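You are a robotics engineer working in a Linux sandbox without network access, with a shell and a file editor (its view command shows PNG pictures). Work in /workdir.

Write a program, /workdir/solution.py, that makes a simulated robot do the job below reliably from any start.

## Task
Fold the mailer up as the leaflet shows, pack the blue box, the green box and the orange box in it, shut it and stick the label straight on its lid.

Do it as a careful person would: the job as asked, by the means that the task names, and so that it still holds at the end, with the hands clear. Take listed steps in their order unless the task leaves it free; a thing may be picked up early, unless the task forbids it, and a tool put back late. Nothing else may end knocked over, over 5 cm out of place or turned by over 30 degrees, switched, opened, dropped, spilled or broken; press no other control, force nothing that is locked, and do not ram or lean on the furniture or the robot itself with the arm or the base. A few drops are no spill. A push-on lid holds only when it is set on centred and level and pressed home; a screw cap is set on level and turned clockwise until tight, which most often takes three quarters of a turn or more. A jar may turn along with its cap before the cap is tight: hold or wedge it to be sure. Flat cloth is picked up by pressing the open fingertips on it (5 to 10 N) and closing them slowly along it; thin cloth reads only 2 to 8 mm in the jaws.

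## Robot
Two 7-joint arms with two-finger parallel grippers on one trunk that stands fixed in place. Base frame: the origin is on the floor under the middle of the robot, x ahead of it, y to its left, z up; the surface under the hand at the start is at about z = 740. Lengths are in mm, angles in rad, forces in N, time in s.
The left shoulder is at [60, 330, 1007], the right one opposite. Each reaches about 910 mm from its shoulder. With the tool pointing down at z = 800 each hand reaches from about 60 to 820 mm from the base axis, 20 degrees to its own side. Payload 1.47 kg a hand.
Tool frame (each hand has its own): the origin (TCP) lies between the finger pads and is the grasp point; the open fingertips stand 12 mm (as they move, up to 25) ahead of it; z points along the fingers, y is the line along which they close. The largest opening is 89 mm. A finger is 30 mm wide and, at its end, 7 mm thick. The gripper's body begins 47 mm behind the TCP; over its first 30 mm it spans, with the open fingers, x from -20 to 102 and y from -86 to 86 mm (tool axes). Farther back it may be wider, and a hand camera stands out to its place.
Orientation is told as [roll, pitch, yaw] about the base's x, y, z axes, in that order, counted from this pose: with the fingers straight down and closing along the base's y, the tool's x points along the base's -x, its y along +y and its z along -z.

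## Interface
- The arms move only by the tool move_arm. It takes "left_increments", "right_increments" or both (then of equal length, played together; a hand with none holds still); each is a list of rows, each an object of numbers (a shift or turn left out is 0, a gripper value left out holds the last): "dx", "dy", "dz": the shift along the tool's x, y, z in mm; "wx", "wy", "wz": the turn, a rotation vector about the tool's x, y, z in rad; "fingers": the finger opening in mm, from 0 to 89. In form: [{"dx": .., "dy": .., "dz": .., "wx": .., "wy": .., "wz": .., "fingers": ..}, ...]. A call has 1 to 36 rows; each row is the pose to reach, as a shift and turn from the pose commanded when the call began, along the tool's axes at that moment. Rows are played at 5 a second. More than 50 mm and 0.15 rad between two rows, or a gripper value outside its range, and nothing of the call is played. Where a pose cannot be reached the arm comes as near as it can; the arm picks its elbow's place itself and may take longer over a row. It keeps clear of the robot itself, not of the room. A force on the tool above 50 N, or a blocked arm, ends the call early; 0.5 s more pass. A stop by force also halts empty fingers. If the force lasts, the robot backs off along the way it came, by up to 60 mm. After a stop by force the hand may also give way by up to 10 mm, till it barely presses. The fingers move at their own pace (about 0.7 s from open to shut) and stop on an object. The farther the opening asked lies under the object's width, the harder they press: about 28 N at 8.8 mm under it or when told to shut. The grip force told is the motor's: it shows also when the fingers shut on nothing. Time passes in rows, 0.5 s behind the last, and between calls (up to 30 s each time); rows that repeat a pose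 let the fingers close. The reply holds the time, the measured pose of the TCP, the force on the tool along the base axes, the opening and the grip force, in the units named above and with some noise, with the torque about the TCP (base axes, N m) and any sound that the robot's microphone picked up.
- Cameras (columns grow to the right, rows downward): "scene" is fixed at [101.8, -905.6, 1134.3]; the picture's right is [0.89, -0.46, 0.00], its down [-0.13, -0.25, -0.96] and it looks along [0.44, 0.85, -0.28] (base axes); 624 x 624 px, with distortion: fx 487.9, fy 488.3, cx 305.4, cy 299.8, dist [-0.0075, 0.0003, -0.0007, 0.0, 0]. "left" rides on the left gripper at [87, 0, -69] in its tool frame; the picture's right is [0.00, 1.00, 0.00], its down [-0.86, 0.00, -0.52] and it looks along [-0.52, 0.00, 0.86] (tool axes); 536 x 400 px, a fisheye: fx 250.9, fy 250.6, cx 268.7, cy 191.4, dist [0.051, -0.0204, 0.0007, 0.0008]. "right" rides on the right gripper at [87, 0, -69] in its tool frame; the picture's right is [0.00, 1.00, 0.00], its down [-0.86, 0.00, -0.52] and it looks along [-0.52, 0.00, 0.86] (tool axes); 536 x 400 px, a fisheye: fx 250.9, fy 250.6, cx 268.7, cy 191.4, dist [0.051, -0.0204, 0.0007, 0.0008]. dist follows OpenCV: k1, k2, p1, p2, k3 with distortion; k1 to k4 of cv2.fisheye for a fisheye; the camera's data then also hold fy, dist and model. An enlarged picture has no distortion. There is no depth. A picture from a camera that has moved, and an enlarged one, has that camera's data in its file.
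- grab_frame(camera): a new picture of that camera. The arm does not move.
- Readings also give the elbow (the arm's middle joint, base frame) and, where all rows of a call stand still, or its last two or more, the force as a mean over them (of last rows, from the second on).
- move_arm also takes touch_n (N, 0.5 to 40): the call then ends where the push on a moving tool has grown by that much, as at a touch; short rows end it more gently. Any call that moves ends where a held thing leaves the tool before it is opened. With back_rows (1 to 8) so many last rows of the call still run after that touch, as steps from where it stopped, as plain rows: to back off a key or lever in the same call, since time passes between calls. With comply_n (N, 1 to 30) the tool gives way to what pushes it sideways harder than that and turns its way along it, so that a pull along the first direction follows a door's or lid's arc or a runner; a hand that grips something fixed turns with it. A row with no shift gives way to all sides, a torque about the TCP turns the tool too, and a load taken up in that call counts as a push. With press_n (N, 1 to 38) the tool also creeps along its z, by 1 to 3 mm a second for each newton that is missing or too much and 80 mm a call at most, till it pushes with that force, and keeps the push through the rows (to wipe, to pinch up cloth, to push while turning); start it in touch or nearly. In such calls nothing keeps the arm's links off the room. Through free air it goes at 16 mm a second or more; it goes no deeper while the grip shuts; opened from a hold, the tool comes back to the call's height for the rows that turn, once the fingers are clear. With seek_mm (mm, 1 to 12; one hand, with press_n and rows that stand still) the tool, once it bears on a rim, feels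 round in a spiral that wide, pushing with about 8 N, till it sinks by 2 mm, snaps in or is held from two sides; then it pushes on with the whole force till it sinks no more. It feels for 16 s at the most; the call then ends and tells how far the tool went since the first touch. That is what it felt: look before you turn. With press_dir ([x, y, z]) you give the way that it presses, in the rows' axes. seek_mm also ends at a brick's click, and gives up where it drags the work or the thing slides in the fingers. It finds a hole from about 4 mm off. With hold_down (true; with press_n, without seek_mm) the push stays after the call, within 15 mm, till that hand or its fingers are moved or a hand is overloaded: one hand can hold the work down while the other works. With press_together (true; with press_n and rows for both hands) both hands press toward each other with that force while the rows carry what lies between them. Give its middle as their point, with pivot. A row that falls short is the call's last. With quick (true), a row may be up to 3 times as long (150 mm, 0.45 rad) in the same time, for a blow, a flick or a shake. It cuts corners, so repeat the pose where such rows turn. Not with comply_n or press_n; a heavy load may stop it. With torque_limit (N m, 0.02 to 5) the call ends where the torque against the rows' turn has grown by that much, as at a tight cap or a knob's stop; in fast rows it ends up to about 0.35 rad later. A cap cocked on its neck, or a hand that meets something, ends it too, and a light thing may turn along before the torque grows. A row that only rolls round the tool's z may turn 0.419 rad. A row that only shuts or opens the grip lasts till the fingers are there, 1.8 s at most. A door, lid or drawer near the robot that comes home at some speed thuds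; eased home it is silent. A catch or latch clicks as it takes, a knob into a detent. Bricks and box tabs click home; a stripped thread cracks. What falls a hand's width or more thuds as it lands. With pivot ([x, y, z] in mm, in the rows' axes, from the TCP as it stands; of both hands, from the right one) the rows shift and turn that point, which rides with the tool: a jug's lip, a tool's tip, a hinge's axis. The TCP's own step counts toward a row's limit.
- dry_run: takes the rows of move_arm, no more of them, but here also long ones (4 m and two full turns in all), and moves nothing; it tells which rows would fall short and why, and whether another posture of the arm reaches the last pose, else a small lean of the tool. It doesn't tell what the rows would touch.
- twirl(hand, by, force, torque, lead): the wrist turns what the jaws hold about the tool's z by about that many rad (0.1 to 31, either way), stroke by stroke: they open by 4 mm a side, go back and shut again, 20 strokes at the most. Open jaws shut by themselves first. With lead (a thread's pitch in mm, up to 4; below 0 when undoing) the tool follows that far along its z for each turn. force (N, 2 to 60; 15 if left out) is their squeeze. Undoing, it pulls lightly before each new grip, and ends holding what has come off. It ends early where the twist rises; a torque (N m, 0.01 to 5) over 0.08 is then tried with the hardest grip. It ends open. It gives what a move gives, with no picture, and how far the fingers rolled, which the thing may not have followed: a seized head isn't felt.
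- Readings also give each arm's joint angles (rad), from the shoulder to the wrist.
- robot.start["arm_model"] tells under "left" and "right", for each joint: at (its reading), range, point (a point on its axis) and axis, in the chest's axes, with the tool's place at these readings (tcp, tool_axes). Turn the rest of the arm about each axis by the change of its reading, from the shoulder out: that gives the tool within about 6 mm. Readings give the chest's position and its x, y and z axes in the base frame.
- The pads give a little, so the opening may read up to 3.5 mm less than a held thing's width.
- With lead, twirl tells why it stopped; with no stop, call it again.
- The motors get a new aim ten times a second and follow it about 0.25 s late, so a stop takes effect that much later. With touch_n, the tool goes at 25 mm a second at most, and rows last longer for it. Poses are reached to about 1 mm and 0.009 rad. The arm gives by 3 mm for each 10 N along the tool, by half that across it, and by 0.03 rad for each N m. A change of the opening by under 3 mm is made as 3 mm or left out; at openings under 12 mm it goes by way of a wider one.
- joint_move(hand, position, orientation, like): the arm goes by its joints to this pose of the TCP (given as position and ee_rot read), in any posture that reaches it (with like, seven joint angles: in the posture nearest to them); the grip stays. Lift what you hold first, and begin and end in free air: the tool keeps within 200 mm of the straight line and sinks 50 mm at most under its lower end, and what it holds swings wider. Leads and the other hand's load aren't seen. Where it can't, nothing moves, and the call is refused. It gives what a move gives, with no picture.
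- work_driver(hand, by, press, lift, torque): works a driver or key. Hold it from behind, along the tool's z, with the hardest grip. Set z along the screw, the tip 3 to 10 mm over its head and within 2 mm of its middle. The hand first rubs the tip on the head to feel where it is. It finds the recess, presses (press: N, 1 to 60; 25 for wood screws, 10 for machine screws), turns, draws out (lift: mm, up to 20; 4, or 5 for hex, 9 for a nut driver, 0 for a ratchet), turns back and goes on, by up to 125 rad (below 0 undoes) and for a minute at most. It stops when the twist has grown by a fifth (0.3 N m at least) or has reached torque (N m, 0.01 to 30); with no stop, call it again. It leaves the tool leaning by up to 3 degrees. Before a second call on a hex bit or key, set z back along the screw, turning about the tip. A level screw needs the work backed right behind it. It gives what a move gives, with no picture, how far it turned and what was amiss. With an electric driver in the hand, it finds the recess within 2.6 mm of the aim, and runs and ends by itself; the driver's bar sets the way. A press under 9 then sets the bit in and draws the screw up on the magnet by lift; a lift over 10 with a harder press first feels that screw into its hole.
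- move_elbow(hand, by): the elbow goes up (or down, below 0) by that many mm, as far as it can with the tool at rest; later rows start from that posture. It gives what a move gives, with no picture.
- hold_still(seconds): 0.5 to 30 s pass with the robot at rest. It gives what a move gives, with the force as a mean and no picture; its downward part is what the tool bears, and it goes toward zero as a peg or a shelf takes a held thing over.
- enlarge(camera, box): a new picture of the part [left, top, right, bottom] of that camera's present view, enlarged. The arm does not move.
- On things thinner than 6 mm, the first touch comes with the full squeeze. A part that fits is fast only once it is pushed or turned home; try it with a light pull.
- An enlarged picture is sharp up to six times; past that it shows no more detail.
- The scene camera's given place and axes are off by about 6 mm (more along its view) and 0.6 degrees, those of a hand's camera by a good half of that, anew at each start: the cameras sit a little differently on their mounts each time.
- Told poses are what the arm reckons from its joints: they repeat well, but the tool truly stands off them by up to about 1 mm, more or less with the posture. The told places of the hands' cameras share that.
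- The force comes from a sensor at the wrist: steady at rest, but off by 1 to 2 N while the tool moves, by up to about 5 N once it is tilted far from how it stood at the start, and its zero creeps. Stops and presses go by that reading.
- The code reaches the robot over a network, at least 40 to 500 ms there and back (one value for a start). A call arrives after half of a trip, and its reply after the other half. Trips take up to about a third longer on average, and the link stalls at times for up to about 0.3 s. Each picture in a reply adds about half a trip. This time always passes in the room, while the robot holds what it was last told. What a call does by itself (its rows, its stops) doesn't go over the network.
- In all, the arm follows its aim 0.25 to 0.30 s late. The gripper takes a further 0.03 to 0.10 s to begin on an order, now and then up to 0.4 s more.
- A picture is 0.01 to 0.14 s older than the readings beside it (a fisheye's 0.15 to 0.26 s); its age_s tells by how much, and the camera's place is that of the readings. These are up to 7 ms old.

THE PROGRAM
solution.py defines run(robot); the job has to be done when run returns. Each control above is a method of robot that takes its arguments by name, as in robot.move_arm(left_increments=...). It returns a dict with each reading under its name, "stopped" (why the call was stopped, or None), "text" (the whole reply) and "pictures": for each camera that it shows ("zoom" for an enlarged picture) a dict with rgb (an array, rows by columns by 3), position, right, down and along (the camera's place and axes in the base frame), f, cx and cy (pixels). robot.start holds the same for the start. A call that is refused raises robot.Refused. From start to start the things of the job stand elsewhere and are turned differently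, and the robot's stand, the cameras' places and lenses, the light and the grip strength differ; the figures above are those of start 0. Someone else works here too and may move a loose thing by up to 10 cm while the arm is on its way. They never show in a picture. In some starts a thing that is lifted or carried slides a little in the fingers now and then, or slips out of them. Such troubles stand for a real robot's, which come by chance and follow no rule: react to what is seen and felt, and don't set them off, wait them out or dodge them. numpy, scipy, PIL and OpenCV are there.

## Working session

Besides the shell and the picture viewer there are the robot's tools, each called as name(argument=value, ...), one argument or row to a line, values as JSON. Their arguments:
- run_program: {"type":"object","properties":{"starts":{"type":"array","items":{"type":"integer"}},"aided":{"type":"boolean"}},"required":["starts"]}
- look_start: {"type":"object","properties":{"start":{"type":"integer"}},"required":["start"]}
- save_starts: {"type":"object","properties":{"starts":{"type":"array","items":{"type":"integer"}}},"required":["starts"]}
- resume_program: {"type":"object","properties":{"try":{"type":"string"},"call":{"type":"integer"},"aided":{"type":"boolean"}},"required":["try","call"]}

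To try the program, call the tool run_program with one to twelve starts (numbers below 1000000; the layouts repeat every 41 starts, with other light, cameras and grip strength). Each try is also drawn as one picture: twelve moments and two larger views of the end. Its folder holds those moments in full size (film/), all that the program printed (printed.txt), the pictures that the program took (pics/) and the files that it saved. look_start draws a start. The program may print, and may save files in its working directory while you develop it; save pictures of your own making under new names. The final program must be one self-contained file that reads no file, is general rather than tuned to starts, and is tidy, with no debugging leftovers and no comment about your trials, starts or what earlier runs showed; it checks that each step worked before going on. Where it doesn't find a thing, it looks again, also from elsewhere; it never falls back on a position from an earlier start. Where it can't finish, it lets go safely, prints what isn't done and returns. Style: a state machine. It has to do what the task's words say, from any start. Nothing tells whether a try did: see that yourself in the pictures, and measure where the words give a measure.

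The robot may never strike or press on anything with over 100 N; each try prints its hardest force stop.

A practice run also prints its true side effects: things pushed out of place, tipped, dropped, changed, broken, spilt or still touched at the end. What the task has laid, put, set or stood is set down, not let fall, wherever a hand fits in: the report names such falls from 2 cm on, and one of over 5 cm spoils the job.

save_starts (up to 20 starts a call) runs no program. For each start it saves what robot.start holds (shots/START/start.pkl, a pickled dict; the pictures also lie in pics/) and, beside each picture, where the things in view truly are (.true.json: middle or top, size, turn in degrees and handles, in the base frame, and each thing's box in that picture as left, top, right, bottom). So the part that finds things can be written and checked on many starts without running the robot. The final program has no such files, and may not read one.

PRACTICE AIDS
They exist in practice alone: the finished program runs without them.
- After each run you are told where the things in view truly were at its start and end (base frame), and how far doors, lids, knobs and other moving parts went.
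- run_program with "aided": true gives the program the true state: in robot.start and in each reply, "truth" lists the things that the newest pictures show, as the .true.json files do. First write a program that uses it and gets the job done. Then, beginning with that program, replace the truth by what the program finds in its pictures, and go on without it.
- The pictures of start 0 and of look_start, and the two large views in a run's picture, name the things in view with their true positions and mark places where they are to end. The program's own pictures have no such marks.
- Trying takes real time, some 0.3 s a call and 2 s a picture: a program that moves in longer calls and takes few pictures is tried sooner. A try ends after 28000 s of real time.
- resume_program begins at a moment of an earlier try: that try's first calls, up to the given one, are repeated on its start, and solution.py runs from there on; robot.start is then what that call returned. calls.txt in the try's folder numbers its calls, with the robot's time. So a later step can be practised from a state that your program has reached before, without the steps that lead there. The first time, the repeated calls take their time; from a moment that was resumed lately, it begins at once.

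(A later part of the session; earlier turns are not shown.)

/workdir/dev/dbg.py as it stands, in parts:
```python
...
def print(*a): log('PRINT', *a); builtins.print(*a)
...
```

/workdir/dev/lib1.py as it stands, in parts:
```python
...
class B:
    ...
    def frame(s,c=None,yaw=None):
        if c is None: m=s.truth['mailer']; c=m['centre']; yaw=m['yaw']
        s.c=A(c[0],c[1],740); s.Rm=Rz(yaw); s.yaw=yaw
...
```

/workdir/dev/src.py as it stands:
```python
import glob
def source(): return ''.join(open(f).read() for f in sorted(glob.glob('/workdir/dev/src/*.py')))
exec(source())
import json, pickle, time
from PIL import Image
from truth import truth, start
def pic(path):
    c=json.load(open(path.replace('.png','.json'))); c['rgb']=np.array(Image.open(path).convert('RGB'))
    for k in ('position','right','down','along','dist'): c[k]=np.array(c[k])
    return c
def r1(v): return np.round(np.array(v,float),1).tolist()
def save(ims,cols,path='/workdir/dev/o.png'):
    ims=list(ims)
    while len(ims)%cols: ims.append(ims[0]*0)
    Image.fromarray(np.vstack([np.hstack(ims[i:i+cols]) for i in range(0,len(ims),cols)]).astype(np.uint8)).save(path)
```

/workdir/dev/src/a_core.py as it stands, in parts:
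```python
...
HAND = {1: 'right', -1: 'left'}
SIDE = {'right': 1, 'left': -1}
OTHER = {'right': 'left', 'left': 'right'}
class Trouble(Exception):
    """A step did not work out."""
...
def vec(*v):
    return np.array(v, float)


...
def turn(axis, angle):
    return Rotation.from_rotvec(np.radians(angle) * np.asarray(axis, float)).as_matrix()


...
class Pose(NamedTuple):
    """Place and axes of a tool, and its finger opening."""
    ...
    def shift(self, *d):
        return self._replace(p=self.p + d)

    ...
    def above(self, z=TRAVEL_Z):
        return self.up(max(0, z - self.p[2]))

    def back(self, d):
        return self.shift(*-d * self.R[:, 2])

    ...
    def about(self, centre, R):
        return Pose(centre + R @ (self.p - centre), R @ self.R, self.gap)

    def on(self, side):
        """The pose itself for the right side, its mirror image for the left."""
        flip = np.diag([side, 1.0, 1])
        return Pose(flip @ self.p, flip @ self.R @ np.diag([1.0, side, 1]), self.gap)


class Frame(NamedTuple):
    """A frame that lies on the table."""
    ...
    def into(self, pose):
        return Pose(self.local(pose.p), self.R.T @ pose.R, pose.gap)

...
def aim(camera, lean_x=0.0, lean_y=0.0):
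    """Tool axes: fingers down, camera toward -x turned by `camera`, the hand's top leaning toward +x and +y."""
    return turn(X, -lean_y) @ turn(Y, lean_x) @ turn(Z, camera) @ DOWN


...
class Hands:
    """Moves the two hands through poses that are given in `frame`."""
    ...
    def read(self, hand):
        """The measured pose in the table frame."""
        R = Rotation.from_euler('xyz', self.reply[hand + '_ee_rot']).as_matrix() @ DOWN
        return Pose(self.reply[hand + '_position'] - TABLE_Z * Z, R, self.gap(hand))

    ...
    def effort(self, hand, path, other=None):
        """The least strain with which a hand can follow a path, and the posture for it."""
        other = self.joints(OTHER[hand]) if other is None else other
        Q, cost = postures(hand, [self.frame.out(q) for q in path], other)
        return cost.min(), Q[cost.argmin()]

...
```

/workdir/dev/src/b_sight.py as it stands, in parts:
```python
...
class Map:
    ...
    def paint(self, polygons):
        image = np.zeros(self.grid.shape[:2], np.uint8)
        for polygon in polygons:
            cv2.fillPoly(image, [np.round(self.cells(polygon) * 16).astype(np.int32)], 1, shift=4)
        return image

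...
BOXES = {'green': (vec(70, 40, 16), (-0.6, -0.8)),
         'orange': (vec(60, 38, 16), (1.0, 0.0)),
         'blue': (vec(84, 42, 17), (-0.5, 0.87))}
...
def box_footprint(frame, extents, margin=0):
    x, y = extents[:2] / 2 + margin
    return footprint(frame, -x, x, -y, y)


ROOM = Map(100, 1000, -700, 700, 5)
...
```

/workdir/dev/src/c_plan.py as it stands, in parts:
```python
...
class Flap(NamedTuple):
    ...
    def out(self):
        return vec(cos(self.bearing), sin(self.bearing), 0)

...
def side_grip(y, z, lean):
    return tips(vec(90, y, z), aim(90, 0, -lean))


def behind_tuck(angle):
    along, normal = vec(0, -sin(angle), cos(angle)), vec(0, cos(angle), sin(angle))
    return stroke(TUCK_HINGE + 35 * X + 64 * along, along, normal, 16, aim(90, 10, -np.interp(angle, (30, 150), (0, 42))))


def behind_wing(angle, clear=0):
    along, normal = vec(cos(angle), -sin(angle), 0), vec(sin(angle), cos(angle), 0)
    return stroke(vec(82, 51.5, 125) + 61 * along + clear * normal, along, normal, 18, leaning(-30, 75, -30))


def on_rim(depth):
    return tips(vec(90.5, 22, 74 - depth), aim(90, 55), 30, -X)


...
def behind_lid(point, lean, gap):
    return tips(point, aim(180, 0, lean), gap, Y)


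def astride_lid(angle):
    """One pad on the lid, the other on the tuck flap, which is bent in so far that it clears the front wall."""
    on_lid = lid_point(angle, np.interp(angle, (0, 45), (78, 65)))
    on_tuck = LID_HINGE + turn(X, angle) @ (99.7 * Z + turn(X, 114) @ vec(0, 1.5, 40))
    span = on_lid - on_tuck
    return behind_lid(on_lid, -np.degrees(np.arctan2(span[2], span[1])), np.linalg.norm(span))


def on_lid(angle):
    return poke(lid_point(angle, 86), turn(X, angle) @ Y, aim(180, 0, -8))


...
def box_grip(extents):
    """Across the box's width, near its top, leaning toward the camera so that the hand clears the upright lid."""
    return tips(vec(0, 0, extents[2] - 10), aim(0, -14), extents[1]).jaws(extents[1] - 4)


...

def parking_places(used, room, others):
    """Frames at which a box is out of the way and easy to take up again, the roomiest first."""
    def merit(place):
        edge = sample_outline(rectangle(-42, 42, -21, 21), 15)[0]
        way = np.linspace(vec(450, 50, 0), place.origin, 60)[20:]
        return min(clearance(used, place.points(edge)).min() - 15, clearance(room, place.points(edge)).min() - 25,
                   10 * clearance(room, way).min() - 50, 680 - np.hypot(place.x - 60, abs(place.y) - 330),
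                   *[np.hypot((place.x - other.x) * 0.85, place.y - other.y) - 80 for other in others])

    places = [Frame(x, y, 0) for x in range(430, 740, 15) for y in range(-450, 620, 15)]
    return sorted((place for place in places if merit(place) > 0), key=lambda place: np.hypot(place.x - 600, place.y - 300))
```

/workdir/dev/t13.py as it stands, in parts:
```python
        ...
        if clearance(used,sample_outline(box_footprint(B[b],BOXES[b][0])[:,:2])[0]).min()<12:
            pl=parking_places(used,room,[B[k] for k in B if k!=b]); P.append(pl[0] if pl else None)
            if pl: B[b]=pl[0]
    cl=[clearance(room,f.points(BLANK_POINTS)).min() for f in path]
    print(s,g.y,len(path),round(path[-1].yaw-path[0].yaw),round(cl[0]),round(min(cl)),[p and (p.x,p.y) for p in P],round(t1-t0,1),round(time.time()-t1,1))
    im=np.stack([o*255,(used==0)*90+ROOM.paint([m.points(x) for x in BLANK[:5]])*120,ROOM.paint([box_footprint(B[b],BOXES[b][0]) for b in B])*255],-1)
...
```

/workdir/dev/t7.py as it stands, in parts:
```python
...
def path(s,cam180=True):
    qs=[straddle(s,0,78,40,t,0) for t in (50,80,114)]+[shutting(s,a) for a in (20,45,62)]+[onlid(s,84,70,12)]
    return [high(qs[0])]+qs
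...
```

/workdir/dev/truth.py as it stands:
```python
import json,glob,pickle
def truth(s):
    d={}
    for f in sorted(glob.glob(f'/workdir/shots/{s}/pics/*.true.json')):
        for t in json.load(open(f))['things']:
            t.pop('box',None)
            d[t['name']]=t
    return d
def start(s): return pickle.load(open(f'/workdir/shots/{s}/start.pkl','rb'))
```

View /workdir/dev/o.png

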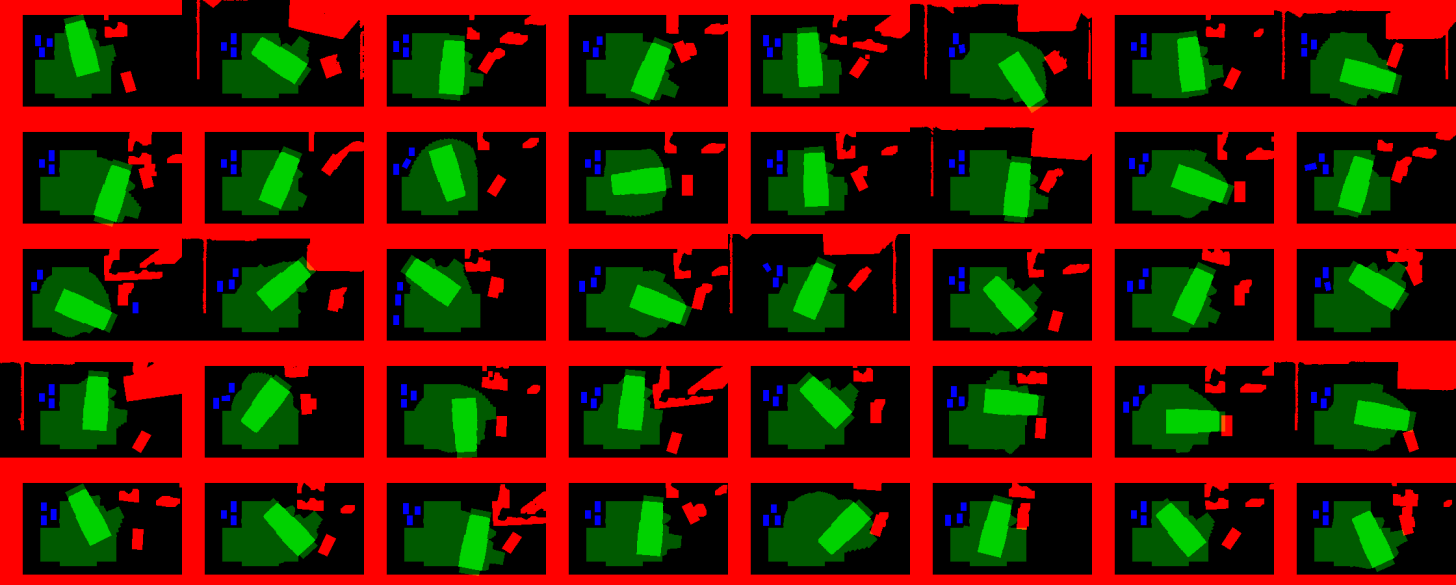

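```bash
cd /workdir/dev; python - <<'E'
p='src/c_plan.py'; s=open(p).read()
a=s.index("def parking_places")
s=s[:a]+'''def parking_place(used, room, others, more):
    """A frame at which a box is out of the way and easy to take up again, if possible with room left for `more`."""
    def spread(places, count):
        for place in places:
            if not count or spread(places[(abs(places - place) >= (110, 70)).any(1)], count - 1) is not None:
                return place
        return None

    x, y, _ = np.moveaxis(ROOM.grid, -1, 0)
    regions = cv2.connectedComponents(((room > 20) & (x > 385)).astype(np.uint8))[1]
    table = regions == np.bincount(regions[(used == 0) & (regions > 0)]).argmax()
    free = table & (used > 12) & (ROOM.paint([box_footprint(*box, 26) for box in others]) == 0)
    fits = cv2.erode(free.astype(np.uint8), np.ones((9, 17), np.uint8)) & (np.hypot(x - 60, y - 330) < 680)
    places = ROOM.grid[::2, ::2][fits[::2, ::2] > 0][:, :2]
    places = places[np.argsort(np.linalg.norm(places - (600, 300), axis=1))]
    for count in range(more, -1, -1):
        place = spread(places, count)
        if place is not None:
            return Frame(*place, 0)
    raise Trouble('there is no room to put a box aside')
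'''
open(p,'w').write(s)
s=open('t13.py').read()
s=s.replace("pl=parking_places(used,room,[B[k] for k in B if k!=b]); P.append(pl[0] if pl else None)","pl=[parking_place(used,room,[(B[k],BOXES[k][0]) for k in B if k!=b],2-list(BOXES).index(b))]; P.append(pl[0])")
s=s.replace("print(s,g.y,len(path),round(path[-1].yaw-path[0].yaw),round(cl[0]),round(min(cl)),[p and (p.x,p.y) for p in P],round(t1-t0,1),round(time.time()-t1,1))","print(s,[(int(p.x),int(p.y)) for p in P],round(time.time()-t1,1),end='; ')")
open('t13.py','w').write(s)
E
python t13.py
cat > t14.py <<'E'
from src import *
from multiprocessing import Pool
class Fake:
    def __init__(s,n): s.start=start(n)
def one(xy):
    H=Hands(Fake(4)); H.frame=Frame(*xy,-90); out=[]
    rest={h:H.effort(h,[H.frame.into(Pose(vec(340,-450*SIDE[h],340),aim(0),89))])[1] for h in OTHER}
    def pair(s,hold,work):
        c1,Q=H.effort(HAND[-s],[q.on(-s) for q in hold],rest[HAND[s]]); c2,_=H.effort(HAND[s],[q.on(s) for q in work],Q); return '%.0f/%.0f'%(c1,c2)
    c=side_grip(-10,53,35); corner=[c.back(70).above(),c.back(70),c]
    out.append(pair(1,corner,[behind_tuck(6).above(),behind_tuck(6),behind_tuck(118)]))
    for s in (1,-1): out.append(pair(s,corner,[behind_wing(0,12).shift(90,0,60).above(),behind_wing(0,12),behind_wing(90),behind_wing(170)]))
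    for s in (1,-1): out.append(pair(s,[on_rim(0).back(70).above(),on_rim(0)],[behind_lid(vec(0,55,225),8,36).above(),astride_lid(0),astride_lid(30),astride_lid(62),on_lid(92)]))
    g=Frame(0,0,90).out(box_grip(BOXES['blue'][0])); out.append('%.0f'%H.effort('left',[g.above(),g,g.shift(46,0,0).about(vec(46,0,0),turn(Y,-15)),g.shift(-46,0,0).about(vec(-46,0,0),turn(Y,15))],rest['right'])[0])
    return xy,out
with Pool(2) as p:
    for r in p.imap(one,[(x,y) for x in (440,470,500) for y in (20,60,100,140,190)]): print(*r)
E
OMP_NUM_THREADS=1 python t14.py
```

```text
0 [(600, 380), (660, 310), (710, 380)] 0.0; 1 [(600, 300), (600, 370), (710, 300)] 0.0; 2 [(600, 370), (710, 360), (600, 440)] 0.0; 3 [(590, 310), (600, 380), (700, 300)] 0.0; 4 [(600, 380), (660, 310), (710, 380)] 0.0; 5 [(600, 370), (720, 320)] 0.0; 6 [(600, 300), (600, 370), (710, 300)] 0.0; 7 [(690, 360), (630, 430), (530, 450)] 0.0; 8 [(600, 300), (600, 370), (710, 300)] 0.0; 9 [(600, 300), (600, 370), (710, 300)] 0.0; 10 [(550, 440), (680, 450)] 0.0; 11 [(600, 300), (600, 370), (710, 300)] 0.0; 12 [(600, 300), (600, 370), (710, 300)] 0.0; 13 [(600, 300), (600, 370), (710, 300)] 0.0; 14 [(600, 310), (600, 380), (710, 300)] 0.0; 15 [(600, 300), (710, 300)] 0.0; 16 [(730, 330), (630, 410), (730, 400)] 0.0; 17 [(600, 310), (600, 380), (710, 300)] 0.0; 18 [(600, 410), (500, 420)] 0.0; 19 [(620, 340), (600, 410), (660, 270)] 0.0; 20 [(610, 330), (600, 400)] 0.0; 21 [(600, 300), (600, 370), (710, 300)] 0.0; 22 [(610, 310), (600, 380), (720, 300)] 0.0; 23 [(600, 370), (700, 300)] 0.0; 24 [(600, 300), (600, 370), (710, 300)] 0.0; 25 [(730, 300), (540, 420)] 0.0; 26 [(660, 300), (630, 380), (530, 420)] 0.0; 27 [(610, 320), (600, 390), (720, 300)] 0.0; 28 [(600, 330), (600, 400), (710, 300)] 0.0; 29 [(600, 300),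 (600, 370), (710, 300)] 0.0; 30 [(630, 350), (600, 420), (720, 280)] 0.0; 31 [(610, 300), (600, 370), (720, 300)] 0.0; 32 [(600, 380), (720, 350), (600, 300)] 0.0; 33 [(600, 310), (600, 380), (710, 300)] 0.0; 34 [(600, 360), (600, 290), (700, 290)] 0.0; 35 [(600, 300), (600, 370), (710, 300)] 0.0; 36 [(600, 310), (600, 380), (710, 300)] 0.0; 37 [(610, 300), (600, 370), (720, 300)] 0.0; 38 [(600, 300), (600, 370), (710, 300)] 0.0; 39 [(600, 300), (600, 370), (710, 300)] 0.0; (440, 20) ['1/0', '1/1', '0/1', '0/0', '0/0', '0']
(440, 60) ['1/0', '1/0', '0/1', '0/0', '0/0', '0']
(440, 100) ['1/0', '1/0', '0/1', '0/0', '1/0', '0']
(440, 140) ['1/0', '1/0', '0/1', '0/6', '1/0', '0']
(440, 190) ['1/0', '1/0', '0/0', '0/42', '1/1', '1']
(470, 20) ['0/0', '0/0', '0/0', '0/0', '0/0', '0']
(470, 60) ['1/0', '1/0', '0/0', '0/0', '0/0', '0']
(470, 100) ['1/0', '1/0', '0/0', '0/0', '1/0', '0']
(470, 140) ['1/0', '1/0', '0/0', '0/24', '1/0', '0']
(470, 190) ['1/0', '1/0', '0/0', '0/48', '1/1', '1']
(500, 20) ['0/0', '0/0', '0/0', '0/0', '1/0', '0']
(500, 60) ['0/0', '0/0', '0/0', '0/0', '1/0', '0']
(500, 100) ['1/0', '1/0', '0/0', '0/21', '1/0', '0']
(500, 140) ['1/0', '1/0', '0/0', '0/38', '1/0', '0']
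(500, 190) ['1/9', '1/0', '0/0', '0/60', '1/0', '1']
```

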